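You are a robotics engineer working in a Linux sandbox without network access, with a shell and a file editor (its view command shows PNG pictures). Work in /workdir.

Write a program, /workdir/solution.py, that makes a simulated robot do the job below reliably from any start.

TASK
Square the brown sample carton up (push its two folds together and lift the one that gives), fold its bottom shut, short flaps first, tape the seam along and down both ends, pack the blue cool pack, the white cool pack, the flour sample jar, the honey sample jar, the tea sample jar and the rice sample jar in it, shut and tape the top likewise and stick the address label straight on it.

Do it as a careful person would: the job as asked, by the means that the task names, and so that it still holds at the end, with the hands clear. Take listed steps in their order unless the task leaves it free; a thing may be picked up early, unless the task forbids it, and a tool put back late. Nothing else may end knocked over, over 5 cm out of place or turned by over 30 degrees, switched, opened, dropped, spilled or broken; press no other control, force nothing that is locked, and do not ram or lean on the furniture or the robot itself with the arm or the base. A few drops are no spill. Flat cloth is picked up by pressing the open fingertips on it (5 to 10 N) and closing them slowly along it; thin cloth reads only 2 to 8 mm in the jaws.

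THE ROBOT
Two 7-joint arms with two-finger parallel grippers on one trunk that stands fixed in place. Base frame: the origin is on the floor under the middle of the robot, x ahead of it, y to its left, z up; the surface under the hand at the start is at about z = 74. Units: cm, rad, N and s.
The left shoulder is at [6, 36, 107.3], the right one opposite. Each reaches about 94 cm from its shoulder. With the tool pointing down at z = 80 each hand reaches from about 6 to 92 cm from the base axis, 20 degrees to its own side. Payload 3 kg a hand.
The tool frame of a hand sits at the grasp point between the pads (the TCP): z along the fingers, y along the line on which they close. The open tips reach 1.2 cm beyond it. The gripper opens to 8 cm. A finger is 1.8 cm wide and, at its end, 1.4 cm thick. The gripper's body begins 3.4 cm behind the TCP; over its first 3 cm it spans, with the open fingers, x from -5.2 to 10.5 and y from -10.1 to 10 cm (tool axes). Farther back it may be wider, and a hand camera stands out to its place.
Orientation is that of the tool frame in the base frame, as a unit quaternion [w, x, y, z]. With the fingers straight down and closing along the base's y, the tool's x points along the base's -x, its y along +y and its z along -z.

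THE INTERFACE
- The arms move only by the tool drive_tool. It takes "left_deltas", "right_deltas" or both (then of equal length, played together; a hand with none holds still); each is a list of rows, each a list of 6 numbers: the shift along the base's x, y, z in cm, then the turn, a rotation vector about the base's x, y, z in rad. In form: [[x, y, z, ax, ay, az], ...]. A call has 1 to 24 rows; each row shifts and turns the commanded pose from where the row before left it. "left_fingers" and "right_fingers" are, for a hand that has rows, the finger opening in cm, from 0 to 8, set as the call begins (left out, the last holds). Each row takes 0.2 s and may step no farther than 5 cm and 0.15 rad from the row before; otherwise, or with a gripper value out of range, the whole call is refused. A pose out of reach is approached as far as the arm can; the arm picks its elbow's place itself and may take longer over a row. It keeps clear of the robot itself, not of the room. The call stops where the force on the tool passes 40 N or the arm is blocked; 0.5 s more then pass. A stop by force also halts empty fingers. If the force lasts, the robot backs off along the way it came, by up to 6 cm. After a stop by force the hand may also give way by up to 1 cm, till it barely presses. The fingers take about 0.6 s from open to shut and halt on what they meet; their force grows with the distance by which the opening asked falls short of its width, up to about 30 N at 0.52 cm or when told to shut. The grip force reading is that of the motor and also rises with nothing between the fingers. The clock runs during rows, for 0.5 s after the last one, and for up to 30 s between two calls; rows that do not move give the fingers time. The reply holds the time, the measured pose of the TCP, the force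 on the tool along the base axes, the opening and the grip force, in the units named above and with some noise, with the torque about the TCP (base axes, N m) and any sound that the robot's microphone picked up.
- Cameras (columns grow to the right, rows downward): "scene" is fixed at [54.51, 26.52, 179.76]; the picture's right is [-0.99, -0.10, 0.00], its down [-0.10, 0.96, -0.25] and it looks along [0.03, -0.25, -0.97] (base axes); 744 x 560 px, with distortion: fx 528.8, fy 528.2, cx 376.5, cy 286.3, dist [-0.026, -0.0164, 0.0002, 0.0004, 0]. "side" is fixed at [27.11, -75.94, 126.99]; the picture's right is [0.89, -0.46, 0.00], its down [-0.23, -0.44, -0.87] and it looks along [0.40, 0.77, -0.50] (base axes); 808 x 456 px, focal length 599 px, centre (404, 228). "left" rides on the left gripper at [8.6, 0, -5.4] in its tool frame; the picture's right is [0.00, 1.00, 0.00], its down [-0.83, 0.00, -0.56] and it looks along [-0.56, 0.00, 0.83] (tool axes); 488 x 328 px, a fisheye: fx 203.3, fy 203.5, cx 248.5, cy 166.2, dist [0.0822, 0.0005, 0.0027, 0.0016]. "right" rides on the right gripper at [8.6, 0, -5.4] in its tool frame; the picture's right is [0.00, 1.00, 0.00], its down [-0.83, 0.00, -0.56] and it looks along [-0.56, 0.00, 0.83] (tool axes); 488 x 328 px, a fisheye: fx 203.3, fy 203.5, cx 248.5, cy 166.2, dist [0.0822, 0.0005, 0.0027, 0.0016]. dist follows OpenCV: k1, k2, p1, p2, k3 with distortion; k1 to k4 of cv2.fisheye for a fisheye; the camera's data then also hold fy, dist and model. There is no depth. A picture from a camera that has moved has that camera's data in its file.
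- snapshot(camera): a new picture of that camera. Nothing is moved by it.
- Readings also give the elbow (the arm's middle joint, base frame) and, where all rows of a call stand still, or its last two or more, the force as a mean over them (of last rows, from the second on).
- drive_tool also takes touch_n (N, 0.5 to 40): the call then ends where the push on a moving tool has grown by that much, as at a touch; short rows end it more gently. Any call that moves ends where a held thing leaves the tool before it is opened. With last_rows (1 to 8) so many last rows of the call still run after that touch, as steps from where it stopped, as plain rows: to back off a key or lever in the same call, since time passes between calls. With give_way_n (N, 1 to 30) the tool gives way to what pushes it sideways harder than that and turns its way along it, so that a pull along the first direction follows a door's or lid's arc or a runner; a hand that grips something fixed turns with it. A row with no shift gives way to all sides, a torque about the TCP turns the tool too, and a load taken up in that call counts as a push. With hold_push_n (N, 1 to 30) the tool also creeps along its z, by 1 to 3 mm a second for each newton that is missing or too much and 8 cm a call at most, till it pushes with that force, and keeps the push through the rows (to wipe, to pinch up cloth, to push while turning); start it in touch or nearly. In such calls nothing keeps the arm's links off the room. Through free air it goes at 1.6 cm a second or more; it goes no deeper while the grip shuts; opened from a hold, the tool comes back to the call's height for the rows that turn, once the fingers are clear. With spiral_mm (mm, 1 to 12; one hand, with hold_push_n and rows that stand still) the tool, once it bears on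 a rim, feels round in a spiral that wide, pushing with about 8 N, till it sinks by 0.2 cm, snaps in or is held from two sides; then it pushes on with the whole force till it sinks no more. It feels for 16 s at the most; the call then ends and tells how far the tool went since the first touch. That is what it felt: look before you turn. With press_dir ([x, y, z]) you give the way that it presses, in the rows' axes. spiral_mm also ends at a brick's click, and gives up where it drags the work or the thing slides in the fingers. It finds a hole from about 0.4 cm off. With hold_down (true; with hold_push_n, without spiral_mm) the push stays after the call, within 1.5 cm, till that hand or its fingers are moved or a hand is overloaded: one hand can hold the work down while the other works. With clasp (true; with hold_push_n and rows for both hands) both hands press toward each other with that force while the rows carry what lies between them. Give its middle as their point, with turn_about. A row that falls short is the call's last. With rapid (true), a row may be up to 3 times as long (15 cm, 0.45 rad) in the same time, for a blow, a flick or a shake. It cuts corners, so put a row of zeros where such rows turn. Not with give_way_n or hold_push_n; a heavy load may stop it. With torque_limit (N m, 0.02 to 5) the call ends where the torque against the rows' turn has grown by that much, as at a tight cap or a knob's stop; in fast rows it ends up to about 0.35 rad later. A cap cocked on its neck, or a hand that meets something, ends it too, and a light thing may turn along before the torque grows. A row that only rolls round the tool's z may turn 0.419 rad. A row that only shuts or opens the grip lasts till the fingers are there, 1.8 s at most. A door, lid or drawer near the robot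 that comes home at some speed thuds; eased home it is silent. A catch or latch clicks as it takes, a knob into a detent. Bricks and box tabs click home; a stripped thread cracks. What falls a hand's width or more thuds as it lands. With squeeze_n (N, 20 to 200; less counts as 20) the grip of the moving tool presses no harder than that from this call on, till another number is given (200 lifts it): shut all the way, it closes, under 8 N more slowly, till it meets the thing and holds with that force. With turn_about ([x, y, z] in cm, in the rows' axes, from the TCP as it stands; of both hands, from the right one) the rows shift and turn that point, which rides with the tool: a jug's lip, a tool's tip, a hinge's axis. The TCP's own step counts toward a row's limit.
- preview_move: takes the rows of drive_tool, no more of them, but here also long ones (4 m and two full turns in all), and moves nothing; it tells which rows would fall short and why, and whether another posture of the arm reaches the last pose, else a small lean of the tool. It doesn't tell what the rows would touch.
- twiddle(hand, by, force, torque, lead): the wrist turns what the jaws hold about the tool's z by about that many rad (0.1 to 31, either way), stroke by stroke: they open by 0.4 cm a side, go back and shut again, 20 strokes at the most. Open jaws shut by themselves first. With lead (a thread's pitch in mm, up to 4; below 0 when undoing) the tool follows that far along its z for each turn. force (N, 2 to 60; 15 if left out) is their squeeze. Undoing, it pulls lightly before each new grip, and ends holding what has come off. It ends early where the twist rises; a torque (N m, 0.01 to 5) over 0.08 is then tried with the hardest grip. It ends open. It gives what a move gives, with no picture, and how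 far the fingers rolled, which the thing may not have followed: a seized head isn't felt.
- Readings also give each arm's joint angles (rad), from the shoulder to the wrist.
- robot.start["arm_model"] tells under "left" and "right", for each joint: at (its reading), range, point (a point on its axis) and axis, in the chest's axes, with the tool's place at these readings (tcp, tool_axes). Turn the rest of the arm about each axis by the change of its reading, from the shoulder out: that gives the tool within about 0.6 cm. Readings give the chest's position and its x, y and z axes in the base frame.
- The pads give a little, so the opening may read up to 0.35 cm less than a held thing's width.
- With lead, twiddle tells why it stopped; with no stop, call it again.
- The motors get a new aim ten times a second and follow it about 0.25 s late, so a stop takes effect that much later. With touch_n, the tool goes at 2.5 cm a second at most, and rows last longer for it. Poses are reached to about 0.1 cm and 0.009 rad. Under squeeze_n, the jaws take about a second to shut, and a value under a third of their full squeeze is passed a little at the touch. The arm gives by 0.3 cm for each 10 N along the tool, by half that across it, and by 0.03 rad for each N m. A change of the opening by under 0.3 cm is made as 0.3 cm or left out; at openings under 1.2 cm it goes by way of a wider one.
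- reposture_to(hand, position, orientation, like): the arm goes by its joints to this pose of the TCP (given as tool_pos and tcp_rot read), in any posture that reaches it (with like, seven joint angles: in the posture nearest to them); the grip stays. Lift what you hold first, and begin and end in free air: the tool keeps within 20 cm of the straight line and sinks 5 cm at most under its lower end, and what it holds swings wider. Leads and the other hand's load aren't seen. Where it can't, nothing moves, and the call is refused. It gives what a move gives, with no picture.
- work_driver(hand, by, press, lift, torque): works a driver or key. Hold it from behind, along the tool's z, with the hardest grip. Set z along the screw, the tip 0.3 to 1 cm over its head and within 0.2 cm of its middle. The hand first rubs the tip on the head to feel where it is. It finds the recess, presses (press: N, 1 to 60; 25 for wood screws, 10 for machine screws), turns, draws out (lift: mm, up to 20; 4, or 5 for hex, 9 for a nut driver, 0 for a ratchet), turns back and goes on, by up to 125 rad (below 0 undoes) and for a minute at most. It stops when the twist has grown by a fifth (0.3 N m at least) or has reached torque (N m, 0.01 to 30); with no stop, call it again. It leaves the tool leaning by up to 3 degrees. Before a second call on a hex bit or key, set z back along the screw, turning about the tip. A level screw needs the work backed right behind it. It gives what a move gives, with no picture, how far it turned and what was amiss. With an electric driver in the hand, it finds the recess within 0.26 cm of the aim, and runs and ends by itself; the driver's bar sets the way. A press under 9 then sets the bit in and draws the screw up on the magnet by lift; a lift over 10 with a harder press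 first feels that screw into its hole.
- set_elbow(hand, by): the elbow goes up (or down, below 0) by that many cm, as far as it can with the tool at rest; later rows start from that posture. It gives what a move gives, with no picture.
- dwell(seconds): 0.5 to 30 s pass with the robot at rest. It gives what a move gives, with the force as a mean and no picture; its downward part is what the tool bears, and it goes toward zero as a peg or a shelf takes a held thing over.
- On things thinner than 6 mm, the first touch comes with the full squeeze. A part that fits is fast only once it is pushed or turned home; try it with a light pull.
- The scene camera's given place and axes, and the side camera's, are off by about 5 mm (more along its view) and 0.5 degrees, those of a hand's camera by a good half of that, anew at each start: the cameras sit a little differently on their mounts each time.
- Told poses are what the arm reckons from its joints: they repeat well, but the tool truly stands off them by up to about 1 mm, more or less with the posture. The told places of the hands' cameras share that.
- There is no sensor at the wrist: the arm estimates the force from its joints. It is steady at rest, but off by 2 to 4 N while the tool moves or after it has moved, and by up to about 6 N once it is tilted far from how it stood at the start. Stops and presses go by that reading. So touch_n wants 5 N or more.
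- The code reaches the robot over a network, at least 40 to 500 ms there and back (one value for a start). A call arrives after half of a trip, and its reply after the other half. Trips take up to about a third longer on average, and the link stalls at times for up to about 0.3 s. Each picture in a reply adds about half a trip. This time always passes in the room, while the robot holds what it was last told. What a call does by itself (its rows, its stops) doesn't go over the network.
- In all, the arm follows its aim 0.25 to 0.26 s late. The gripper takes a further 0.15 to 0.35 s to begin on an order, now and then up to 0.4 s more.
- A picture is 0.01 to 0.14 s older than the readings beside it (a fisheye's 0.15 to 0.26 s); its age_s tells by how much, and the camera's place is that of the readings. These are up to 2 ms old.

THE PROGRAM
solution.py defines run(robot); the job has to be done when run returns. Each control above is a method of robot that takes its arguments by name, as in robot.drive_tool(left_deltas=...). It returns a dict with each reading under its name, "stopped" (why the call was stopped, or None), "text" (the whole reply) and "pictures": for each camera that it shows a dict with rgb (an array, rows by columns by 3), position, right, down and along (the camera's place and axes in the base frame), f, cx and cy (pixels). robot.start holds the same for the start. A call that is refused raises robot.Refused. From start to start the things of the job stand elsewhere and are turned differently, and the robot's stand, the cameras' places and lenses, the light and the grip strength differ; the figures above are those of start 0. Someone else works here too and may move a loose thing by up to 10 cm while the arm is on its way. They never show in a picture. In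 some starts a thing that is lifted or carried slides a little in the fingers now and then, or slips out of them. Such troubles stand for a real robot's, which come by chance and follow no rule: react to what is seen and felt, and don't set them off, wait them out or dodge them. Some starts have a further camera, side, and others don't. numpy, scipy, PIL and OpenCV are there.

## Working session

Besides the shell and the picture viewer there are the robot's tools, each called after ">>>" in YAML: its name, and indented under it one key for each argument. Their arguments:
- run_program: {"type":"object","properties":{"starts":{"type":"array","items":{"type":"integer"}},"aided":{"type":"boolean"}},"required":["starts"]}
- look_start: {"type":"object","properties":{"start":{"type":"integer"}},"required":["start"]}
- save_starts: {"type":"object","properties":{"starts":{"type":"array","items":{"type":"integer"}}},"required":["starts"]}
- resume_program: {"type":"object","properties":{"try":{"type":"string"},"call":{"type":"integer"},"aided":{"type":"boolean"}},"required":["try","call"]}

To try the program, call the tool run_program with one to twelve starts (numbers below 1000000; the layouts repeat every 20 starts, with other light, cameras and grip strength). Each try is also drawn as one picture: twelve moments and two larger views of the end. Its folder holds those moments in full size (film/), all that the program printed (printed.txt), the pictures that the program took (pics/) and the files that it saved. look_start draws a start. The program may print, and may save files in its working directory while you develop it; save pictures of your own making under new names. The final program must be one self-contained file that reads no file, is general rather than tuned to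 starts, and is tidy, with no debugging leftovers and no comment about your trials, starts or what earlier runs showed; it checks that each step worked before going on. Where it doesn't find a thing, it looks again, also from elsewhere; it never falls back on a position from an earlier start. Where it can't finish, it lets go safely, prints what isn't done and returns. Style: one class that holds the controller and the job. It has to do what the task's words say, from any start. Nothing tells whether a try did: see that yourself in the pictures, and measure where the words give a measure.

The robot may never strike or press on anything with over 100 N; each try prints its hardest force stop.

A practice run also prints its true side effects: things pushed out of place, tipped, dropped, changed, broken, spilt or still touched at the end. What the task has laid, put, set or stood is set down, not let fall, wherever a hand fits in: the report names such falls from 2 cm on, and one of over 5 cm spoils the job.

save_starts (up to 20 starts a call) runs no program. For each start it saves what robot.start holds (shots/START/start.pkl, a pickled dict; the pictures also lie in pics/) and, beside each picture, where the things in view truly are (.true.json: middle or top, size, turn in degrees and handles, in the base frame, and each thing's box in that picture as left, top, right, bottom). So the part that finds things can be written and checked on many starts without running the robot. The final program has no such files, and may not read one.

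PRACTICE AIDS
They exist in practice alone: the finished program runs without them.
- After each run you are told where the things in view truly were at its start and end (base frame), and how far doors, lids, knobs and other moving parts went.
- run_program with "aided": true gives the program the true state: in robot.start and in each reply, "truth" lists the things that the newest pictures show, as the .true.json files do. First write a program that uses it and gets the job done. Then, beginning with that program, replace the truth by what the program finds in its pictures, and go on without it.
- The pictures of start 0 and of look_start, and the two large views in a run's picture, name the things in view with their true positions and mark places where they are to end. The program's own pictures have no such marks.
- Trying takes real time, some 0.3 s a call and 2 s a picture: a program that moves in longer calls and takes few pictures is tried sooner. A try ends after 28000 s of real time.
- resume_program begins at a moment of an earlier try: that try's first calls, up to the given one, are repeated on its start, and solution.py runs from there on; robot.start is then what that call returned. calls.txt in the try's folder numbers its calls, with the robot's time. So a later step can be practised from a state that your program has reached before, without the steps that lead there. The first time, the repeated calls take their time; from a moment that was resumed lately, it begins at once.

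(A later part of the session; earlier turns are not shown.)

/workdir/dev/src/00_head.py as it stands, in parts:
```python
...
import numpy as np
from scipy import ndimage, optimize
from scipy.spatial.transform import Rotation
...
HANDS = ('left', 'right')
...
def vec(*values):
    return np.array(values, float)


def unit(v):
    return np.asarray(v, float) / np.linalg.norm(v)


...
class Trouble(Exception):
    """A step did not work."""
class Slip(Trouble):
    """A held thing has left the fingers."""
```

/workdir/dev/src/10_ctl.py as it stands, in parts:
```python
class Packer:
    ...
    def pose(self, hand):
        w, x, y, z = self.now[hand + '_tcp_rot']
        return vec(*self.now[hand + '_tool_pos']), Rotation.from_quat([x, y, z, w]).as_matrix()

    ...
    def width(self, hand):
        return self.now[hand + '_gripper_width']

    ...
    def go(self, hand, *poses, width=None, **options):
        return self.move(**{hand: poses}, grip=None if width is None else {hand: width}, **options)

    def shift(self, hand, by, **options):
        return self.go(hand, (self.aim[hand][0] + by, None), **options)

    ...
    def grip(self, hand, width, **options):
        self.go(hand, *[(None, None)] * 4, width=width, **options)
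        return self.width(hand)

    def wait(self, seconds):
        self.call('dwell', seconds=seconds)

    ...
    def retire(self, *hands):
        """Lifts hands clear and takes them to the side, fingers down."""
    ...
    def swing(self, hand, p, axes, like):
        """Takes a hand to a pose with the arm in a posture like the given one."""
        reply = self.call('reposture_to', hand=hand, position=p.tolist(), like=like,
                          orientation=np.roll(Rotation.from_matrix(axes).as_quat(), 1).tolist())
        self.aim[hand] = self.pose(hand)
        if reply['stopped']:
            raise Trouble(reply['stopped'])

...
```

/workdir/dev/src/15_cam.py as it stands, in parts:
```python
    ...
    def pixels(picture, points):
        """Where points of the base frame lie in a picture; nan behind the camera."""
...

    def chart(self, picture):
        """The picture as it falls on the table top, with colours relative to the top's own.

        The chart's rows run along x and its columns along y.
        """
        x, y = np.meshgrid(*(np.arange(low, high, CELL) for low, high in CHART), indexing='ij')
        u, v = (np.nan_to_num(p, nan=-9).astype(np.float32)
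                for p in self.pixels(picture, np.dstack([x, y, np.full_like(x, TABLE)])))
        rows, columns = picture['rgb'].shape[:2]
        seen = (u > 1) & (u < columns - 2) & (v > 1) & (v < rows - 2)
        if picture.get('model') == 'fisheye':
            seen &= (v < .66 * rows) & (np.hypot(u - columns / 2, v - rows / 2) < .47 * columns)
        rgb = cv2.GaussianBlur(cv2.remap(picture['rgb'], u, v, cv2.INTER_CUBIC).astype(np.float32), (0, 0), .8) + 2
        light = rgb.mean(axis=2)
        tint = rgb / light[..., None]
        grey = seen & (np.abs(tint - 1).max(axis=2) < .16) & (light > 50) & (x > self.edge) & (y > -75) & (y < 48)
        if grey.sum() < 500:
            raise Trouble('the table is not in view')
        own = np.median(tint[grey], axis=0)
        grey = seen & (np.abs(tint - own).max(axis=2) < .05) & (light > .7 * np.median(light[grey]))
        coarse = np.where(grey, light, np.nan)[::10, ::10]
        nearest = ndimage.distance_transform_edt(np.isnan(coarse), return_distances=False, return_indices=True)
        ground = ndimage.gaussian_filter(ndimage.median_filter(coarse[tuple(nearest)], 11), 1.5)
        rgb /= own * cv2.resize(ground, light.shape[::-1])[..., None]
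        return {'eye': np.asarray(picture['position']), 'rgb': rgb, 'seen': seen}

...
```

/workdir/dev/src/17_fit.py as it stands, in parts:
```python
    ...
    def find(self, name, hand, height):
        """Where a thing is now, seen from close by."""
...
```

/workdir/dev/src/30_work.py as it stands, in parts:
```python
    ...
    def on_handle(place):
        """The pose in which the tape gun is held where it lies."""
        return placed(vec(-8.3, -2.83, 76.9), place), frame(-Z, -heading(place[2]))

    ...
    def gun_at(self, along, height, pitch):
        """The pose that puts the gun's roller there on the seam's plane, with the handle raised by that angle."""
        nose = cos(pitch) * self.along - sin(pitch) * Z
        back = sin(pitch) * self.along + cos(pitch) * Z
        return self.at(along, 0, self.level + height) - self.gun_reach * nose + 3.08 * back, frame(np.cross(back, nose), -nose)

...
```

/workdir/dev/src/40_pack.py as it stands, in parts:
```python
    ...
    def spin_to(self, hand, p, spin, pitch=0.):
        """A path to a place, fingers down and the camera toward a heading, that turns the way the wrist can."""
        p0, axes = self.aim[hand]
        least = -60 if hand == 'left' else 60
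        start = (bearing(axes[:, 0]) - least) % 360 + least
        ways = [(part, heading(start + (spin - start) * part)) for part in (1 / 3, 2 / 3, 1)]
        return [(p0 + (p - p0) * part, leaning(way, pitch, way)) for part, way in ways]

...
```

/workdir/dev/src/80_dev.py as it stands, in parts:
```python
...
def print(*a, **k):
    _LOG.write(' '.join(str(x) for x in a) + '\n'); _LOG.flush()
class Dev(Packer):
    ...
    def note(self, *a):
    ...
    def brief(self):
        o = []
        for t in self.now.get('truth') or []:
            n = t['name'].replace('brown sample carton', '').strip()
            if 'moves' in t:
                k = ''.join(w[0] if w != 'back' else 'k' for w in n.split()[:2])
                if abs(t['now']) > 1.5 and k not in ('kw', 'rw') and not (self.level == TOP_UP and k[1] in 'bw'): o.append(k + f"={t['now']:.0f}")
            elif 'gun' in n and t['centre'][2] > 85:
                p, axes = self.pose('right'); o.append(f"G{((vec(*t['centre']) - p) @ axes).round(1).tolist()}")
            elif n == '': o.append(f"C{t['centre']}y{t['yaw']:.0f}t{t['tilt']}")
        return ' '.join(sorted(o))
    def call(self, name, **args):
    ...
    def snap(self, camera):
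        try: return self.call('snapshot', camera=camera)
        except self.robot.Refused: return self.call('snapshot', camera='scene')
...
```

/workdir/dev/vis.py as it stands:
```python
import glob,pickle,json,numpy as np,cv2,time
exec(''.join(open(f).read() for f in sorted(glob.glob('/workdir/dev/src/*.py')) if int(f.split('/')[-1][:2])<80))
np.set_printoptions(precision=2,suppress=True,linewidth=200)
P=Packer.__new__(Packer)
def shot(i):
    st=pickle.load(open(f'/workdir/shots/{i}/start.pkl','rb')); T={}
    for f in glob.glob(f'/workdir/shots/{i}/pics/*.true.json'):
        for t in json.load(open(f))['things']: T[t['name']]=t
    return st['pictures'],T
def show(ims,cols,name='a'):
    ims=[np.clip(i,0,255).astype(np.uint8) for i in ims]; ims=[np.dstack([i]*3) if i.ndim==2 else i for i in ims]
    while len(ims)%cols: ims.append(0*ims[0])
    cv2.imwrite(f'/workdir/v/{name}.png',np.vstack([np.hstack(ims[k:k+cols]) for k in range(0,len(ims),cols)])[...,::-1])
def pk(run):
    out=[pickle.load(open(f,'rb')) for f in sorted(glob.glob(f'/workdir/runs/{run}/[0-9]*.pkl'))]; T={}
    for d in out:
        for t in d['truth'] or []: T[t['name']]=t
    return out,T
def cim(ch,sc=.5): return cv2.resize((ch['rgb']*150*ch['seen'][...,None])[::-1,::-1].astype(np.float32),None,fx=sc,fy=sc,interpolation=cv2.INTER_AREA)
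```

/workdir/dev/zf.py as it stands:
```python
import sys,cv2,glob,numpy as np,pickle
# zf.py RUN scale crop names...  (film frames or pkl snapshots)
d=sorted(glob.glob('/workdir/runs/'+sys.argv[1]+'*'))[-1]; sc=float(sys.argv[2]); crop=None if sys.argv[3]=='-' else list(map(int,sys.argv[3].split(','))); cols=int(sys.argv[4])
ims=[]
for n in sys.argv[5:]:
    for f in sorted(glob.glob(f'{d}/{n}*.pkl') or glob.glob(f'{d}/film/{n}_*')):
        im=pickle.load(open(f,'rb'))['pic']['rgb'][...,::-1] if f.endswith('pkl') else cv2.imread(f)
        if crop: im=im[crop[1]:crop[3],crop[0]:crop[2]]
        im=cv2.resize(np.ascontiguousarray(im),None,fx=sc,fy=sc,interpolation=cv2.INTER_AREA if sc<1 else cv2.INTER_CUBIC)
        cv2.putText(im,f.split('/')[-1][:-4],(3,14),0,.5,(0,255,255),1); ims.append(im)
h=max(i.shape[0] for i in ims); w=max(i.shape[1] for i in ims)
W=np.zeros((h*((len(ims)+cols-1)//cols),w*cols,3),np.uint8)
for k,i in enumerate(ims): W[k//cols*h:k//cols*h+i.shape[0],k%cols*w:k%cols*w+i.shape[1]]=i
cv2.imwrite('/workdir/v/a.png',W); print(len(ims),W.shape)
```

>>> resume_program:
  try: "048_start6"
  call: 113
  aided: true

```text
start 6: the program ran to its end; ended at 254 s after 24 calls; force stops 0; side effects: out carton back bottom is still touched; out carton front bottom is still touched; out gun is still touched; picture: runs/049_start6/film.png
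truly, at the start (base frame, cm): brown sample carton middle [43.0, -12.3, 74.2], turned -84.0 degrees; blue cool pack middle [53.6, 31.8, 75.2], turned -148.0 degrees; brown sample carton inside top [38.6, -12.7, 82.8], turned -84.0 degrees; white cool pack middle [35.4, 30.0, 75.2], turned -103.0 degrees; flour sample jar middle [29.1, 2.9, 76.0], turned 32.0 degrees; honey sample jar middle [44.6, 6.3, 76.0], turned -131.0 degrees; tea sample jar middle [28.9, 12.4, 76.0], turned 73.0 degrees; rice sample jar middle [32.7, 22.1, 76.0], turned 178.0 degrees; address label middle [56.3, 14.7, 81.5], turned -92.0 degrees; brown sample carton back top flap middle [54.1, -28.2, 75.2], turned to 0.0 degrees (shut 90.0, open 0.0); label feeder middle [58.9, 14.6, 77.7], turned -92.0 degrees; brown sample carton front top flap middle [52.4, -11.3, 74.2], turned to 0.0 degrees (shut 90.0, open 0.0); brown sample carton left top flap middle [51.6, -7.8, 74.9], turned to 0.0 degrees (shut 90.0, open 0.0); brown sample carton back wall middle [44.8, -29.2, 75.2], turned to 178.0 degrees (shut 90.0, open 0.0); brown sample carton right top flap middle [54.1, -31.7, 74.5], turned to -0.0 degrees (shut 90.0, open 0.0); leaflet middle [77.1, -18.9, 87.3], turned -98.0 degrees
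truly, at the end (base frame, cm): brown sample carton middle [45.4, -11.9, 87.6], turned -160.0 degrees; blue cool pack middle [53.6, 31.8, 75.2], turned -148.0 degrees; brown sample carton inside top [48.4, -20.0, 92.1], turned -160.0 degrees; white cool pack middle [35.4, 30.0, 75.2], turned -103.0 degrees; flour sample jar middle [29.1, 2.9, 76.0], turned 32.0 degrees; honey sample jar middle [44.6, 6.3, 76.0], turned -131.0 degrees; tea sample jar middle [28.9, 12.4, 76.0], turned 73.0 degrees; rice sample jar middle [32.7, 22.1, 76.0], turned 178.0 degrees; address label middle [56.3, 14.7, 81.5], turned -92.0 degrees; brown sample carton right bottom flap middle [40.9, -22.8, 92.2], turned to 92.1 degrees (shut 90.0, open 0.0); brown sample carton right wall middle [36.8, -24.2, 87.6], turned to 88.9 degrees (shut 90.0, open 0.0); red tape gun middle [52.8, -17.4, 108.5], turned 83.0 degrees; brown sample carton back bottom flap middle [49.6, -24.2, 92.7], turned to 90.4 degrees (shut 90.0, open 0.0); brown sample carton front bottom flap middle [46.9, -15.9, 92.7], turned to 90.5 degrees (shut 90.0, open 0.0); brown sample carton back wall middle [51.1, -28.3, 87.6], turned to 91.1 degrees (shut 90.0, open 0.0); brown sample carton right top flap middle [36.8, -24.2, 78.6], turned to -0.0 degrees (shut 90.0, open 0.0)
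truly, parts that move: brown sample carton back top flap turns from 90 (shut) to 0 (open) degrees: 0 at the start, 0 to 0.1 on the way, 0.1 at the end; brown sample carton front top flap turns from 90 (shut) to 0 (open) degrees: 0 at the start, 0 to 1.1 on the way, 1.1 at the end; brown sample carton left top flap turns from 90 (shut) to 0 (open) degrees: 0 at the start, 0 to 0 on the way, 0 at the end; brown sample carton back wall turns from 90 (shut) to 0 (open) degrees: 178 at the start, 45 to 178 on the way, 91.1 at the end; brown sample carton right top flap turns from 90 (shut) to 0 (open) degrees: -0 at the start, -0 to -0 on the way, -0 at the end; brown sample carton right wall turns from 90 (shut) to 0 (open) degrees: 2 at the start, 2 to 135 on the way, 88.9 at the end; brown sample carton right bottom flap turns from 90 (shut) to 0 (open) degrees: -0 at the start, -0 to 148.2 on the way, 92.1 at the end; brown sample carton back bottom flap turns from 90 (shut) to 0 (open) degrees: 0 at the start, -0.2 to 90.4 on the way, 90.4 at the end
```

```bash
cd /workdir/dev; cat > lf <<'E'
#!/bin/bash
# ./lf RUN STAGE [width]: the log of one stage
d=$(ls -d /workdir/runs/$1* | tail -1); sed -n "/^== $2 /,/^== /p" $d/log.txt | sed -E 's/ (fb|kb|lb|rb|lw)=90//g; s/^\[([0-9]+)\] [0-9]+s [a-z0-9]+/\1/; s/(\.[0-9]{2})[0-9]+/\1/g; s/; the commanded.*//' | cut -c1-${3:-150}
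E
chmod +x lf; ./lf 049 tape
```

```text
== tape at call 113 qL [ 0.5  0.7  0.7  1.6 -0.7  1.1  1.8] qR [-0.2 -0.3 -0.4  2.3 -0.1  1.1 -0.6]
114 R[63.7,-19.7,115.6] F[-1,-3,3] w2.2g28 C[45.4,-11.9,87.6]y-160t90 G[-4.8,1.8,0.7]
115 R[64.7,-13.9,115.6] F[-1,-1,2] w2.2g28 C[45.5,-11.9,87.6]y-160t90 G[-4.8,1.7,0.7]
117 R[60.4,-15.4,114.2] F[-1,-1,1] w2.2g28 C[45.4,-11.9,87.6]y-160t90 G[-4.8,1.7,0.7]
118 R[60.4,-15.5,113.5] F[-2,-1,3] w2.2g28 C[45.4,-11.9,87.6]y-160t90 G[-4.8,1.7,0.7]
119 R[60.5,-15.4,113.4] F[-2,-1,2] w2.2g28 C[45.4,-11.9,87.6]y-160t90 G[-4.8,1.7,0.7]
120 R[60.5,-15.5,113.3] F[-2,-1,2] w2.2g28 C[45.4,-11.9,87.6]y-160t90 G[-4.8,1.7,0.7]
121 R[60.5,-15.4,113.2] F[-3,-1,2] w2.2g28 C[45.4,-11.9,87.6]y-160t90 G[-4.8,1.7,0.7]
122 R[60.5,-15.4,113.2] F[-2,-1,5] w2.2g28 C[45.4,-11.9,87.6]y-160t90 G[-4.8,1.8,0.7]
123 R[58.1,-16.3,113.3] F[0,1,5] w2.2g28 C[45.4,-11.9,87.6]y-160t90 G[-4.8,1.7,0.7]
124 L[40.3,-22.8,94.1] F[0,1,19] w5.9 R[58.1,-16.2,113.3] F[0,0,5] w2.2g29 C[45.4,-11.9,87.6]y-160t90 G[-4.8,1.7,0.7]
   stroke 4 [0.6 1.5 3.9]
125 R[58.1,-16.3,113.2] F[-1,0,9] w2.2g28 C[45.4,-11.9,87.6]y-160t90 G[-4.8,1.7,0.7]
126 R[55.8,-17.1,113.2] F[-1,1,10] w2.2g28 C[45.4,-11.9,87.6]y-160t90 G[-4.8,1.8,0.7]
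127 L[40.3,-22.8,94.1] F[0,1,19] w5.9 R[55.8,-17.1,113.2] F[-1,1,10] w2.2g28 C[45.4,-11.9,87.6]y-160t90 G[-4.8,1.8,0.7]
   stroke 7 [0.2 2.2 8.6]
128 R[55.8,-17.1,113.2] F[0,1,12] w2.2g28 C[45.4,-11.9,87.6]y-160t90 G[-4.8,1.8,0.7]
129 R[53.4,-17.9,113.2] F[0,1,11] w2.2g28 C[45.4,-11.9,87.6]y-160t90 G[-4.8,1.8,0.7]
130 L[40.3,-22.8,94.1] F[0,1,19] w5.9 R[53.4,-17.9,113.2] F[0,1,11] w2.2g28 C[45.4,-11.9,87.6]y-160t90 G[-4.8,1.7,0.7]
   stroke 10 [1.1 1.9 9.5]
131 R[53.4,-18.0,113.2] F[0,1,14] w2.2g28 C[45.4,-11.9,87.6]y-160t90 G[-4.9,1.8,0.7]
132 R[53.4,-18.0,113.2] F[0,0,16] w2.2g28 C[45.4,-11.9,87.6]y-160t90 G[-4.8,1.8,0.6] rb=91
133 R[51.0,-18.8,113.2] F[2,0,19] w2.2g28 C[45.4,-11.9,87.6]y-160t90 G[-4.9,1.8,0.7] rb=92
134 L[40.3,-22.8,94.1] F[0,1,19] w5.9 R[51.0,-18.8,113.2] F[2,0,19] w2.2g28 C[45.4,-11.9,87.6]y-160t90 G[-4.9,1.8,0.7] rb=92
   stroke 14 [ 2.6  0.9 17.7]
TROUBLE end
```

```bash
cd /workdir/dev; ls ../runs/049_start6/*.pkl | xargs -n1 basename | head; python3 zf.py 049 1 - 2 116 135; python3 - <<'E'
import pickle,glob
for f in sorted(glob.glob('/workdir/runs/049_start6/1*.pkl'))[:2]:
    d=pickle.load(open(f,'rb')); print([t for t in d['truth'] if 'gun' in t['name']], d['read']['right_tool_pos'], d['read']['right_tcp_rot'], d['read']['right_wrist_torque'])
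E
```

```text
116_tape_side.pkl
135_tape_side.pkl
136_tape_scene.pkl
137_end_side.pkl
state_tape.pkl
2 (456, 1616, 3)
[{'name': 'red tape gun', 'centre': [66.4, -12.5, 111.0], 'size': [30.7, 12.5, 5.8], 'yaw': 84.0, 'tilt': 98, 'foot_top_z': [95.0, 127.0], 'handles': [[64.6, -14.5, 120.1]]}] [64.7, -13.9, 115.65] [-0.565, 0.385, 0.593, 0.426] [-0.65, -0.18, 0.06]
[{'name': 'red tape gun', 'centre': [52.8, -17.4, 108.5], 'size': [30.7, 12.5, 5.8], 'yaw': 83.0, 'tilt': 98, 'foot_top_z': [92.5, 124.6], 'handles': [[51.0, -19.5, 117.6]]}] [51.05, -18.8, 113.2] [-0.566, 0.382, 0.591, 0.429] [-0.45, -0.15, 0.17]
```

View /workdir/v/a.png

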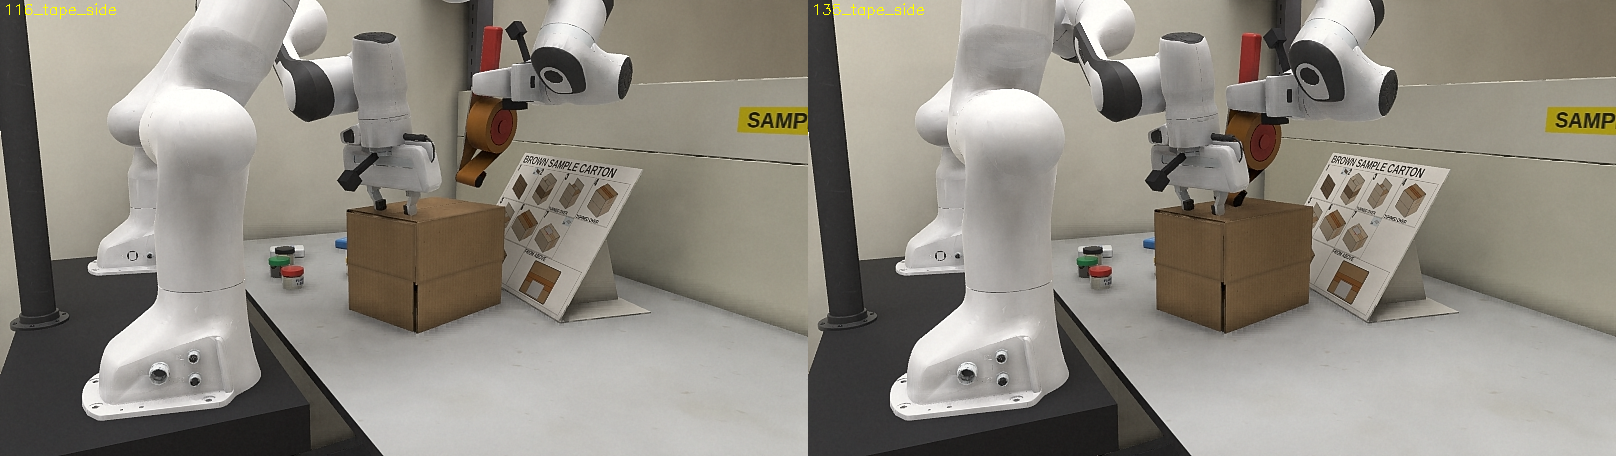

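```bash
cd /workdir/dev; python3 - <<'E'
def sub(f,a,b):
    s=open(f).read(); assert s.count(a)==1,(f,a,s.count(a)); open(f,'w').write(s.replace(a,b))
sub('src/80_dev.py','''elif 'gun' in n and t['centre'][2] > 85:
                p, axes = self.pose('right'); o.append(f"G{((vec(*t['centre']) - p) @ axes).round(1).tolist()}")''',
'''elif 'gun' in n and 2 < self.width('right') < 3.2 and self.now['right_gripper_force'] > 8:
                p, axes = self.pose('right'); o.append(f"G{((vec(*t['centre']) - p) @ axes).round(1).tolist()}t{t['tilt']}")''')
E
cat > x1.py <<'E'
def take_gun(self, lift):
    p, axes = self.on_handle(self.find('tape gun', 'right', 100))
    self.gun_reach = 18.76
    self.go('right', (p + 20 * Z, axes), (p + 5 * Z, axes), width=6)
    self.go('right', (p, axes), step=.5, touch_n=12); self.grip('right', 0); self.snap('right')
    for dz in (1, 1, 1, 3, 3, 6, 6, 12):
        self.shift('right', dz * Z, step=1 if dz < 2 else 3); print(self.now['right_wrist_torque'])
    self.snap('right'); self.wait(10); self.wait(10); self.snap('right')
    _, upright = self.gun_at(0, 0, 86)
    aside = self.gun_at(6, 4, 86)[0] - 18 * self.across
    self.go('right', (aside, upright), step=3, turn=.1); self.wait(.5); self.snap('right')
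    raise Trouble('end')
Dev.take_gun = take_gun
E
./b notruth from=048_start6:gun x=x1.py
```

```text
resume 048_start6 call 106
```

>>> resume_program:
  try: "048_start6"
  call: 106
  aided: true

```text
start 6: the program ran to its end; ended at 255 s after 22 calls; force stops 0; side effects: out carton back bottom is still touched; out carton front bottom is still touched; out gun is still touched; picture: runs/050_start6/film.png
truly, at the start (base frame, cm): brown sample carton middle [43.0, -12.3, 74.2], turned -84.0 degrees; blue cool pack middle [53.6, 31.8, 75.2], turned -148.0 degrees; brown sample carton inside top [38.6, -12.7, 82.8], turned -84.0 degrees; white cool pack middle [35.4, 30.0, 75.2], turned -103.0 degrees; flour sample jar middle [29.1, 2.9, 76.0], turned 32.0 degrees; honey sample jar middle [44.6, 6.3, 76.0], turned -131.0 degrees; tea sample jar middle [28.9, 12.4, 76.0], turned 73.0 degrees; rice sample jar middle [32.7, 22.1, 76.0], turned 178.0 degrees; address label middle [56.3, 14.7, 81.5], turned -92.0 degrees; brown sample carton back top flap middle [54.1, -28.2, 75.2], turned to 0.0 degrees (shut 90.0, open 0.0); label feeder middle [58.9, 14.6, 77.7], turned -92.0 degrees; brown sample carton front top flap middle [52.4, -11.3, 74.2], turned to 0.0 degrees (shut 90.0, open 0.0); brown sample carton left top flap middle [51.6, -7.8, 74.9], turned to 0.0 degrees (shut 90.0, open 0.0); brown sample carton back wall middle [44.8, -29.2, 75.2], turned to 178.0 degrees (shut 90.0, open 0.0); brown sample carton right top flap middle [54.1, -31.7, 74.5], turned to -0.0 degrees (shut 90.0, open 0.0); leaflet middle [77.1, -18.9, 87.3], turned -98.0 degrees
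truly, at the end (base frame, cm): brown sample carton middle [45.5, -11.9, 87.6], turned -160.0 degrees; blue cool pack middle [53.6, 31.8, 75.2], turned -148.0 degrees; brown sample carton inside top [48.4, -20.0, 92.1], turned -160.0 degrees; white cool pack middle [35.4, 30.0, 75.2], turned -103.0 degrees; flour sample jar middle [29.1, 2.9, 76.0], turned 32.0 degrees; honey sample jar middle [44.6, 6.3, 76.0], turned -131.0 degrees; tea sample jar middle [28.9, 12.4, 76.0], turned 73.0 degrees; rice sample jar middle [32.7, 22.1, 76.0], turned 178.0 degrees; address label middle [56.3, 14.7, 81.5], turned -92.0 degrees; brown sample carton right bottom flap middle [40.9, -22.8, 92.3], turned to 90.0 degrees (shut 90.0, open 0.0); brown sample carton right wall middle [36.8, -24.3, 87.6], turned to 88.9 degrees (shut 90.0, open 0.0); red tape gun middle [63.3, -32.8, 111.0], turned 85.0 degrees; brown sample carton back bottom flap middle [49.6, -24.3, 92.7], turned to 90.3 degrees (shut 90.0, open 0.0); brown sample carton front bottom flap middle [46.9, -15.9, 92.7], turned to 90.3 degrees (shut 90.0, open 0.0); brown sample carton back wall middle [51.1, -28.3, 87.6], turned to 91.1 degrees (shut 90.0, open 0.0); brown sample carton right top flap middle [36.8, -24.2, 78.6], turned to -0.0 degrees (shut 90.0, open 0.0)
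truly, parts that move: brown sample carton back top flap turns from 90 (shut) to 0 (open) degrees: 0 at the start, 0 to 0.1 on the way, 0.1 at the end; brown sample carton front top flap turns from 90 (shut) to 0 (open) degrees: 0 at the start, 0 to 1.1 on the way, 1.1 at the end; brown sample carton left top flap turns from 90 (shut) to 0 (open) degrees: 0 at the start, 0 to 0 on the way, 0 at the end; brown sample carton back wall turns from 90 (shut) to 0 (open) degrees: 178 at the start, 45 to 178 on the way, 91.1 at the end; brown sample carton right top flap turns from 90 (shut) to 0 (open) degrees: -0 at the start, -0 to -0 on the way, -0 at the end; brown sample carton right wall turns from 90 (shut) to 0 (open) degrees: 2 at the start, 2 to 135 on the way, 88.9 at the end; brown sample carton right bottom flap turns from 90 (shut) to 0 (open) degrees: -0 at the start, -0 to 148.2 on the way, 90 at the end; brown sample carton back bottom flap turns from 90 (shut) to 0 (open) degrees: 0 at the start, -0.2 to 90.3 on the way, 90.3 at the end
```

```bash
cd /workdir/dev; ./lf 050 gun | sed -E 's/C\[.*t90 //; s/L\[.*R\[/R[/'; python3 zf.py 050 1 - 2 11 12
```

```text
== gun at call 106 qL [ 0.5  0.7  0.7  1.6 -0.7  1.1  1.8] qR [-0.  -0.5 -0.1  2.5 -0.1  1.1 -0.1]
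107 R[47.5,-63.2,99.9] F[0,-1,0] w8.0 C[45.5,-11.9,87.6]y-160t90
   note spot tape gun 0.56 [ 51.45 -62.79  -0.68]
109 R[43.2,-65.5,81.8] F[-1,1,2] w6.0 C[45.4,-11.9,87.6]y-160t90
110 R[43.3,-65.5,76.8] F[-1,-1,1] w6.0 C[45.4,-11.9,87.6]y-160t90
111 R[43.2,-65.5,76.8] F[-1,-1,1] w2.2g28 G[-5.0,1.8,-0.1]t0
113 R[43.3,-65.5,77.6] F[-1,0,-5] w2.2g28 G[-5.0,1.8,-0.1]t1
[-0.2, 0.12, -0.08]
114 R[43.2,-65.5,78.7] F[0,0,-4] w2.2g28 G[-5.0,1.8,-0.0]t1
[-0.16, 0.21, -0.01]
115 R[43.2,-65.5,79.7] F[0,0,-4] w2.2g28 G[-5.0,1.7,0.0]t1
[-0.11, 0.34, -0.09]
116 R[43.2,-65.5,82.8] F[0,0,-3] w2.2g28 G[-5.0,1.7,-0.0]t1
[-0.1, 0.3, 0.02]
117 R[43.2,-65.5,85.8] F[0,0,-3] w2.2g28 G[-4.9,1.8,0.6]t7
[-0.08, 0.28, 0.02]
118 R[43.2,-65.5,91.8] F[-1,0,-3] w2.2g28 G[-4.9,1.7,0.5]t8
[-0.09, 0.1, -0.03]
119 R[43.3,-65.5,97.8] F[-1,1,-1] w2.2g28 G[-5.0,1.7,0.6]t8
[-0.25, 0.17, -0.05]
120 R[43.3,-65.5,109.8] F[1,0,-3] w2.2g28 G[-5.0,1.7,0.6]t8
[-0.16, 0.37, -0.03]
122 R[43.3,-65.5,109.8] F[1,0,-3] w2.2g28 G[-4.9,1.7,0.6]t8
123 R[43.3,-65.5,109.8] F[1,0,-3] w2.2g28 G[-4.9,1.8,0.6]t8
125 R[61.6,-34.2,115.7] F[-2,-1,2] w2.2g28 G[-4.8,1.8,0.7]t98
126 R[61.6,-34.2,115.7] F[-1,-1,2] w2.2g28 G[-4.8,1.7,0.7]t98
TROUBLE end
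5 (1368, 1616, 3)
```

View /workdir/v/a.png

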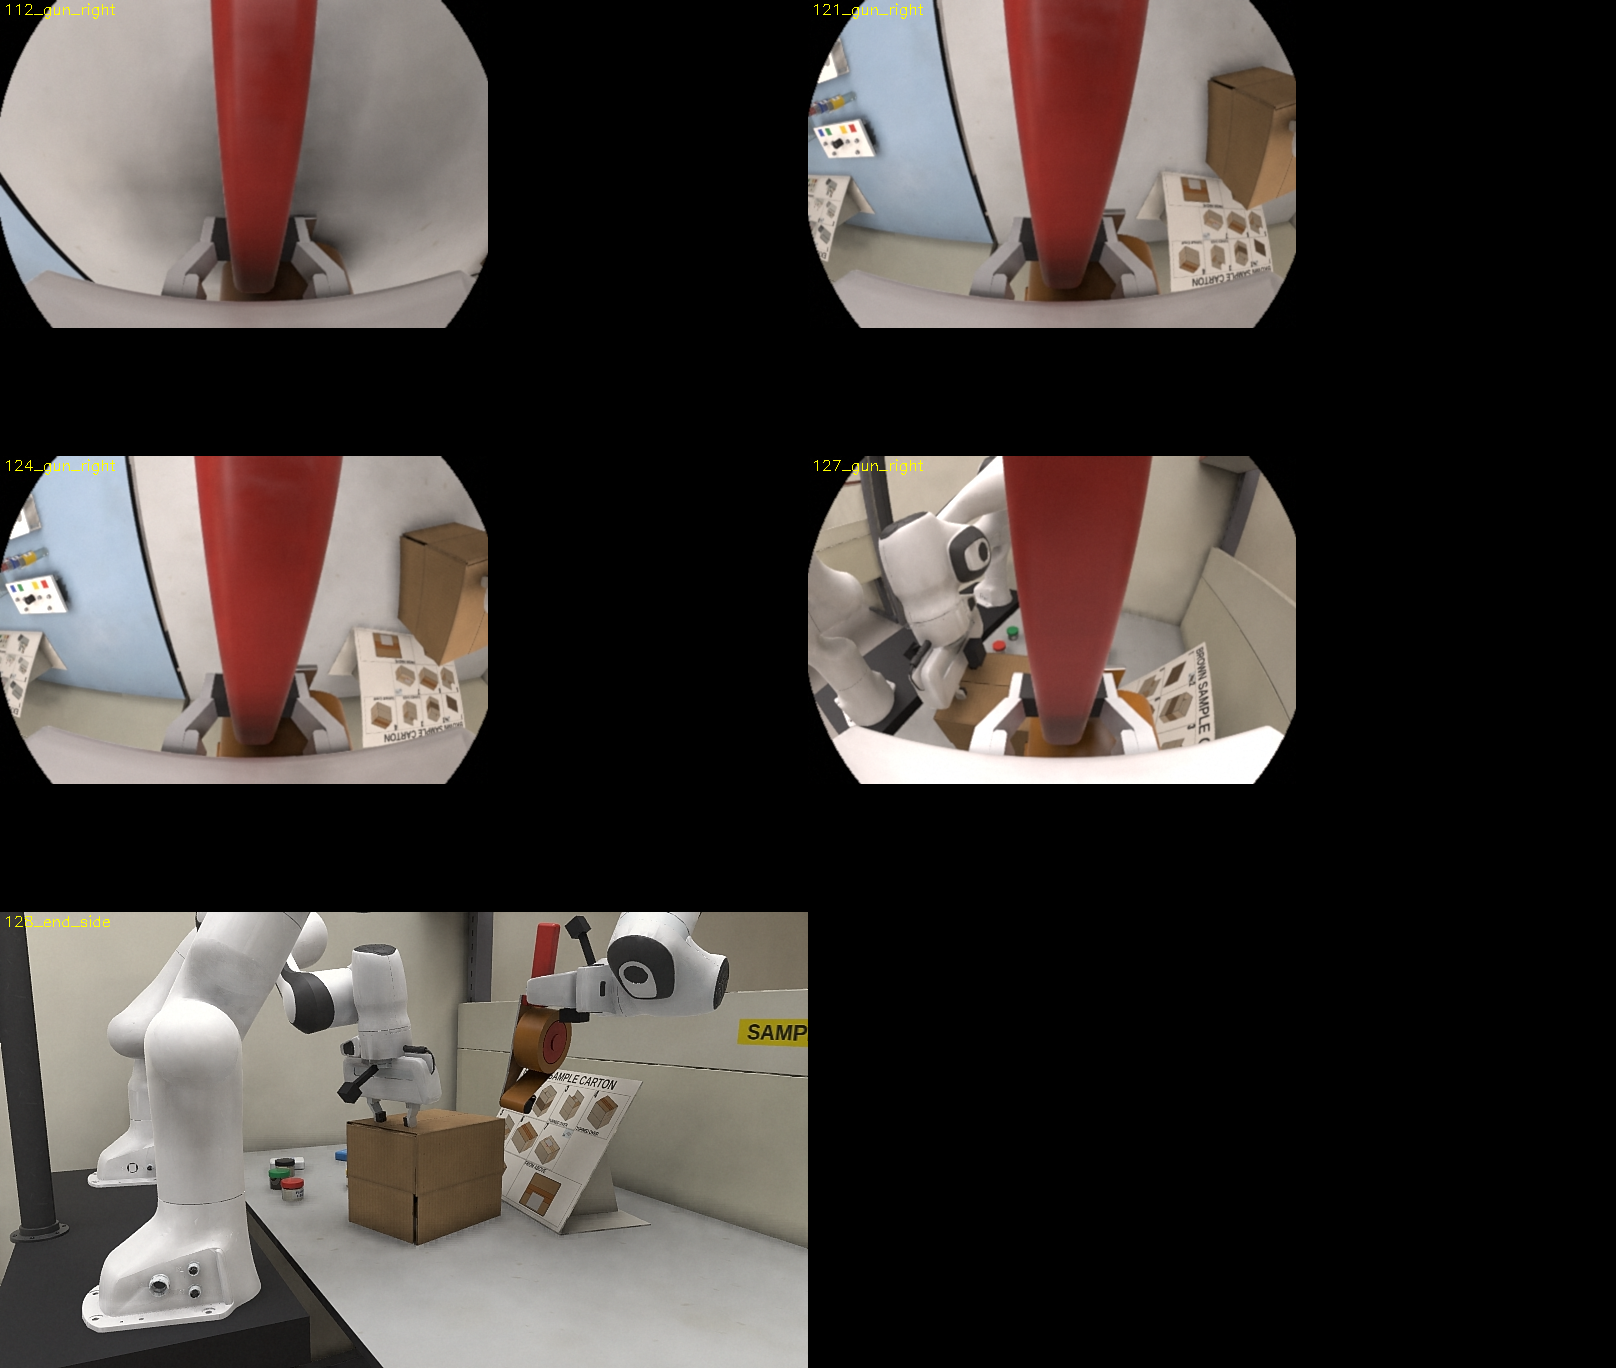

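```bash
cd /workdir/dev
python3 - <<'E'
def sub(f,a,b):
    s=open(f).read(); assert s.count(a)==1,(f,a,s.count(a)); open(f,'w').write(s.replace(a,b))
sub('src/15_cam.py','''    def chart(self, picture):''','''    def colours(self, picture, points):
        """The colours that a picture shows at a grid of points."""
        u, v = (np.nan_to_num(p, nan=-9).astype(np.float32) for p in self.pixels(picture, points))
        return cv2.remap(picture['rgb'], u, v, cv2.INTER_LINEAR).astype(np.float32) + 2

    def chart(self, picture):''')
sub('src/30_work.py','''    def take_gun(self, lift):''','''    def handle_line(self):
        """The way that the held gun's handle runs and where it passes the pads, in the tool's axes.

        The camera sees it from close by, so its width in the picture tells how far off it is.
        """
        picture = self.call('snapshot', camera='right')['pictures']['right']
        p, axes = self.pose('right')
        eye = (np.asarray(picture['position']) - p) @ axes
        grid = np.dstack(np.broadcast_arrays(np.arange(2, 8.3, .25)[:, None], np.arange(-4, 4, .01), -1.7))
        rgb = self.colours(picture, grid @ axes.T + p)
        points = []
        for row, redness in zip(grid, ndimage.gaussian_filter1d(rgb @ (1, -2, 1) / rgb.sum(axis=2), 2)):
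            middle = np.median(redness[360:440])
            runs = ndimage.label(redness > middle / 2)[0]
            if middle > .1 and runs[400]:
                ends = row[runs == runs[400]][[0, -1]]
                points.append(eye + (ends.mean(axis=0) - eye) * 2.2 / (ends[1, 1] - ends[0, 1] + 1e-6))
        if len(points) < 15:
            raise Slip('the tape gun is not seen in the fingers')
        points = np.array(points)
        slopes = [stats.theilslopes(points[:, k], points[:, 0])[0] for k in (1, 2)]
        way = vec(1, *slopes)
        return unit(way), np.median(points - points[:, :1] * way, axis=0)

    def gauge_gun(self):
        """Notes how the gun has turned and sunk in the fingers since it was taken."""
        (first, start), (way, point) = self.gun_taken, self.handle_line()
        self.gun_turn = Rotation.align_vectors([way], [first])[0].as_matrix()
        self.gun_sunk = (point - start)[2]
        self.note('gauge', np.degrees(Rotation.from_matrix(self.gun_turn).as_rotvec()), self.gun_sunk)

    def with_gun(self, p, axes):
        """The pose that puts the gun where a hand that held it true would put it from this pose."""
        return p - self.gun_sunk * axes[:, 2], axes @ self.gun_turn.T

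    def take_gun(self, lift):''')
sub('src/00_head.py','import ndimage, optimize','import ndimage, optimize, stats')
E
cat > t1.py <<'E'
from vis import *
import scipy; print(scipy.__version__)
P.note=print
for f in sorted(glob.glob('/workdir/runs/050*/1[12]*right.pkl')):
    d=pickle.load(open(f,'rb')); P.now=d['read']; P.call=lambda *a,**k:{'pictures':{'right':d['pic']}}
    t=time.time(); w,p=P.handle_line(); print(np.degrees(w[1:]),p,time.time()-t)
    if '112' in f: P.gun_taken=(w,p)
    P.gauge_gun()
E
python3 t1.py
```

```text
1.16.1
[-0.18 -2.51] [ 0.    0.34 -0.21] 0.005304813385009766
gauge [0. 0. 0.] 0.0
[-0.16 -9.36] [ 0.    0.34 -0.32] 0.004176139831542969
gauge [0.02 6.89 0.02] -0.11075030189661145
[-0.16 -9.73] [ 0.    0.36 -0.35] 0.003947734832763672
gauge [0.02 7.26 0.02] -0.14334581040756594
[-0.06 -9.56] [ 0.    0.25 -0.48] 0.003922224044799805
gauge [0.03 7.09 0.12] -0.27231419579320804
```

```bash
cd /workdir/dev; python3 zf.py 048_start2 1 - 2 11_ 200 11; ./lf 048_start2 pack | tail -28 | cut -c1-130
```

```text
2 (456, 1616, 3)
181 L[49.7,20.8,76.1] F[-2,2,-1] w7.4 
182 L[49.6,20.8,76.1] F[-2,1,-1] w5.0 
183 L[49.7,20.8,79.1] F[-2,2,-2] w5.0 
184 L[49.7,20.8,99.9] F[2,3,-2] w5.0 
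185 L[55.7,-20.0,100.0] F[1,1,-2] w5.0 
186 L[56.4,-17.6,79.2] F[1,-1,0] w5.0 
187 L[56.4,-17.5,77.2] F[1,1,-1] w5.0 
   MOVED blue cool pack [50.2 21.9 75.2] -> [ 57.6 -17.3  75.8] yaw -90.0 tilt 6
188 L[56.4,-17.5,77.2] F[1,1,0] w6.0 
189 L[56.4,-17.5,81.4] F[2,1,-3] w6.0 
190 L[56.3,-21.8,81.5] F[1,1,-1] w0.0 
191 L[56.4,-21.8,77.2] F[0,0,0] w0.0 
   MOVED blue cool pack [ 57.6 -17.5  75.8] -> [ 57.9 -15.   75.9] yaw -97.0 tilt 0
192 L[56.3,-18.8,77.2] F[1,1,0] w0.0 
   MOVED blue cool pack [ 57.9 -15.   75.9] -> [ 57.8 -10.7  75.9] yaw -96.0 tilt 0
193 L[56.4,-18.7,77.2] F[2,1,0] w8.0 
194 L[56.4,-20.0,77.2] F[0,2,-2] w6.5 
195 L[55.6,-20.0,99.9] F[0,2,-1] w6.5 
196 L[68.3,32.8,101.0] F[0,1,-1] w8.0 
197 L[68.3,32.8,94.0] F[0,0,0] w8.0 
   note spot white cool pack 0.74 [68.1 32.3 62.8] err [-0.2  0.1 -1.2] 
   note spot flour sample jar 0 None
   note spot honey sample jar 0.76 [51.9 37.2 10.3] err [-0.4  0.4  0. ] 
   note spot tea sample jar 0 None
   note spot rice sample jar 0.25 [54.9 38.3 45.8] err [-6.2 25.7  0. ] 
   note grasp 1.46 [68.46 33.08 76.1 ] 62.78 7.4
199 L[68.4,33.2,84.4] F[-1,2,0] w7.4  | the left forearm leant on something,up to 19 N | stopped in row 7 (left hand): the arm was
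TROUBLE stopped in row 7 (left hand): the arm was blocked
```

View /workdir/v/a.png

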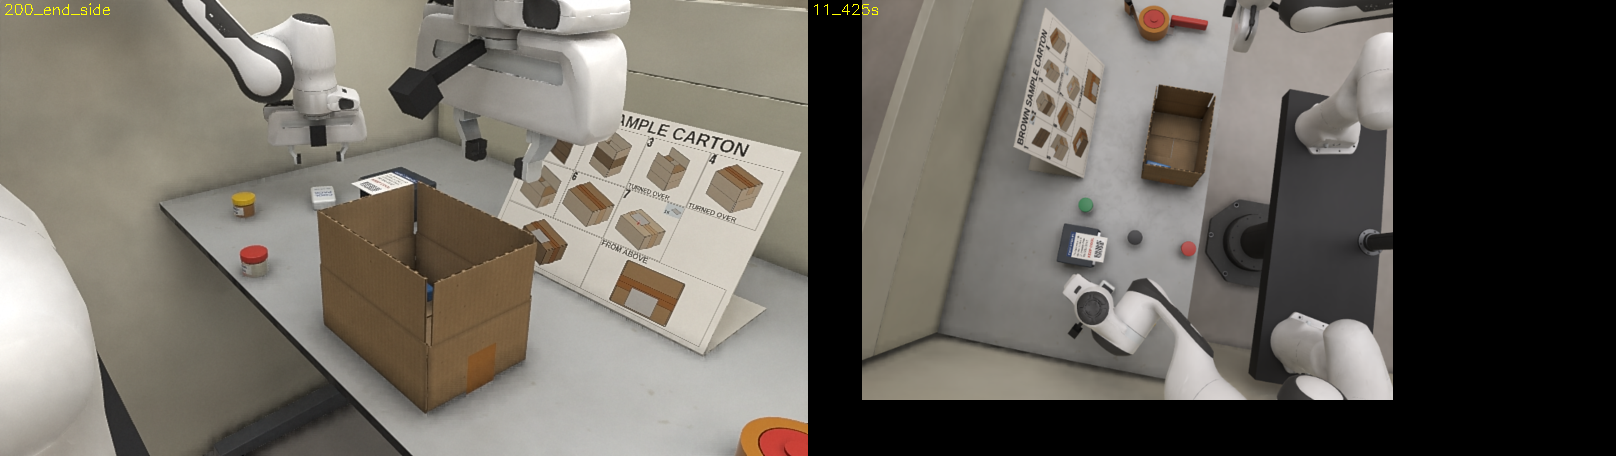

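```bash
cd /workdir/dev; cat > x1.py <<'E'
def survey(self):
    def e(tag): print('E', tag, np.round(self.now['left_elbow'], 1), np.round(self.now['left_joint angles'], 2), self.pose('left')[0].round(1))
    self.retire(*HANDS); e('retired')
    for x, y in ((68, 25), (40, 25)):
      for spin in (60, 0, 280):
        self.go('left', *self.spin_to('left', vec(55, -20, 105), 180)); e('carton')
        self.call('set_elbow', hand='left', by=20); e('up')
        self.go('left', *self.spin_to('left', vec(x, y, 105), spin)); e(f'spin {spin}')
        self.shift('left', -18 * Z); e('down'); self.shift('left', 18 * Z)
        self.call('set_elbow', hand='left', by=20); e('up')
        self.shift('left', -18 * Z); e('down'); self.shift('left', 18 * Z)
        q = list(self.now['left_joint angles']); q[0] += .4; q[2] -= .4
        self.swing('left', *self.aim['left'], like=q); e('inward')
        self.shift('left', -18 * Z); e('down'); self.shift('left', 18 * Z)
    raise Trouble('end')
Dev.survey = survey
E
./b notruth x=x1.py
```

```text
(no output)
```

>>> run_program:
  starts: [2]
  aided: true

```text
start 2: the program ran to its end; ended at 81 s after 38 calls; force stops 0; side effects: none; picture: runs/051_start2/film.png
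truly, at the start (base frame, cm): brown sample carton middle [52.5, -5.7, 74.2], turned -88.0 degrees; blue cool pack middle [50.2, 21.9, 75.2], turned -26.0 degrees; brown sample carton inside top [48.0, -5.8, 82.8], turned -88.0 degrees; white cool pack middle [68.3, 32.2, 75.2], turned 154.0 degrees; flour sample jar middle [43.7, 13.0, 76.0], turned -93.0 degrees; honey sample jar middle [52.3, 36.8, 76.0], turned -82.0 degrees; tea sample jar middle [78.6, 5.1, 76.0], turned -75.0 degrees; rice sample jar middle [61.1, 12.6, 76.0], turned 64.0 degrees; address label middle [75.0, 18.3, 81.5], turned -89.0 degrees; brown sample carton left bottom flap middle [43.3, -2.5, 74.9], turned to 0.0 degrees (shut 90.0, open 0.0); brown sample carton front bottom flap middle [43.1, -6.0, 74.2], turned to 0.0 degrees (shut 90.0, open 0.0); brown sample carton left wall middle [52.3, -2.1, 74.9], turned to 2.0 degrees (shut 90.0, open 0.0); brown sample carton back bottom flap middle [43.7, -23.0, 75.2], turned to 0.0 degrees (shut 90.0, open 0.0); brown sample carton back wall middle [53.1, -22.6, 75.2], turned to 178.0 degrees (shut 90.0, open 0.0); brown sample carton left top flap middle [61.3, -1.8, 74.9], turned to 0.0 degrees (shut 90.0, open 0.0); brown sample carton right bottom flap middle [44.2, -26.5, 74.5], turned to -0.0 degrees (shut 90.0, open 0.0)
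truly, at the end (base frame, cm): brown sample carton middle [52.5, -5.7, 74.2], turned -88.0 degrees; blue cool pack middle [50.2, 21.9, 75.2], turned -26.0 degrees; brown sample carton inside top [48.0, -5.8, 82.8], turned -88.0 degrees; white cool pack middle [68.3, 32.2, 75.2], turned 154.0 degrees; flour sample jar middle [43.7, 13.0, 76.0], turned -93.0 degrees; honey sample jar middle [52.3, 36.8, 76.0], turned -82.0 degrees; tea sample jar middle [78.6, 5.1, 76.0], turned -75.0 degrees; rice sample jar middle [61.1, 12.6, 76.0], turned 64.0 degrees; address label middle [75.0, 18.3, 81.5], turned -89.0 degrees; brown sample carton left bottom flap middle [43.3, -2.5, 74.9], turned to 0.0 degrees (shut 90.0, open 0.0); brown sample carton left wall middle [52.3, -2.1, 74.9], turned to 2.0 degrees (shut 90.0, open 0.0); brown sample carton front bottom flap middle [43.1, -6.0, 74.2], turned to 0.0 degrees (shut 90.0, open 0.0); brown sample carton right bottom flap middle [44.2, -26.5, 74.5], turned to -0.0 degrees (shut 90.0, open 0.0); brown sample carton back bottom flap middle [43.7, -23.0, 75.2], turned to 0.0 degrees (shut 90.0, open 0.0); brown sample carton right wall middle [53.2, -26.2, 74.5], turned to 2.0 degrees (shut 90.0, open 0.0); brown sample carton left top flap middle [61.3, -1.8, 74.9], turned to 0.0 degrees (shut 90.0, open 0.0)
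truly, parts that move: brown sample carton left bottom flap turns from 90 (shut) to 0 (open) degrees: 0 at the start, 0 to 0 on the way, 0 at the end; brown sample carton front bottom flap turns from 90 (shut) to 0 (open) degrees: 0 at the start, 0 to 0 on the way, 0 at the end; brown sample carton left wall turns from 90 (shut) to 0 (open) degrees: 2 at the start, 2 to 2 on the way, 2 at the end; brown sample carton back bottom flap turns from 90 (shut) to 0 (open) degrees: 0 at the start, 0 to 0 on the way, 0 at the end; brown sample carton back wall turns from 90 (shut) to 0 (open) degrees: 178 at the start, 178 to 178 on the way, 178 at the end; brown sample carton left top flap turns from 90 (shut) to 0 (open) degrees: 0 at the start, 0 to 0 on the way, 0 at the end; brown sample carton right bottom flap turns from 90 (shut) to 0 (open) degrees: -0 at the start, -0 to -0 on the way, -0 at the end; brown sample carton right wall turns from 90 (shut) to 0 (open) degrees: 2 at the start, 2 to 2 on the way, 2 at the end
```

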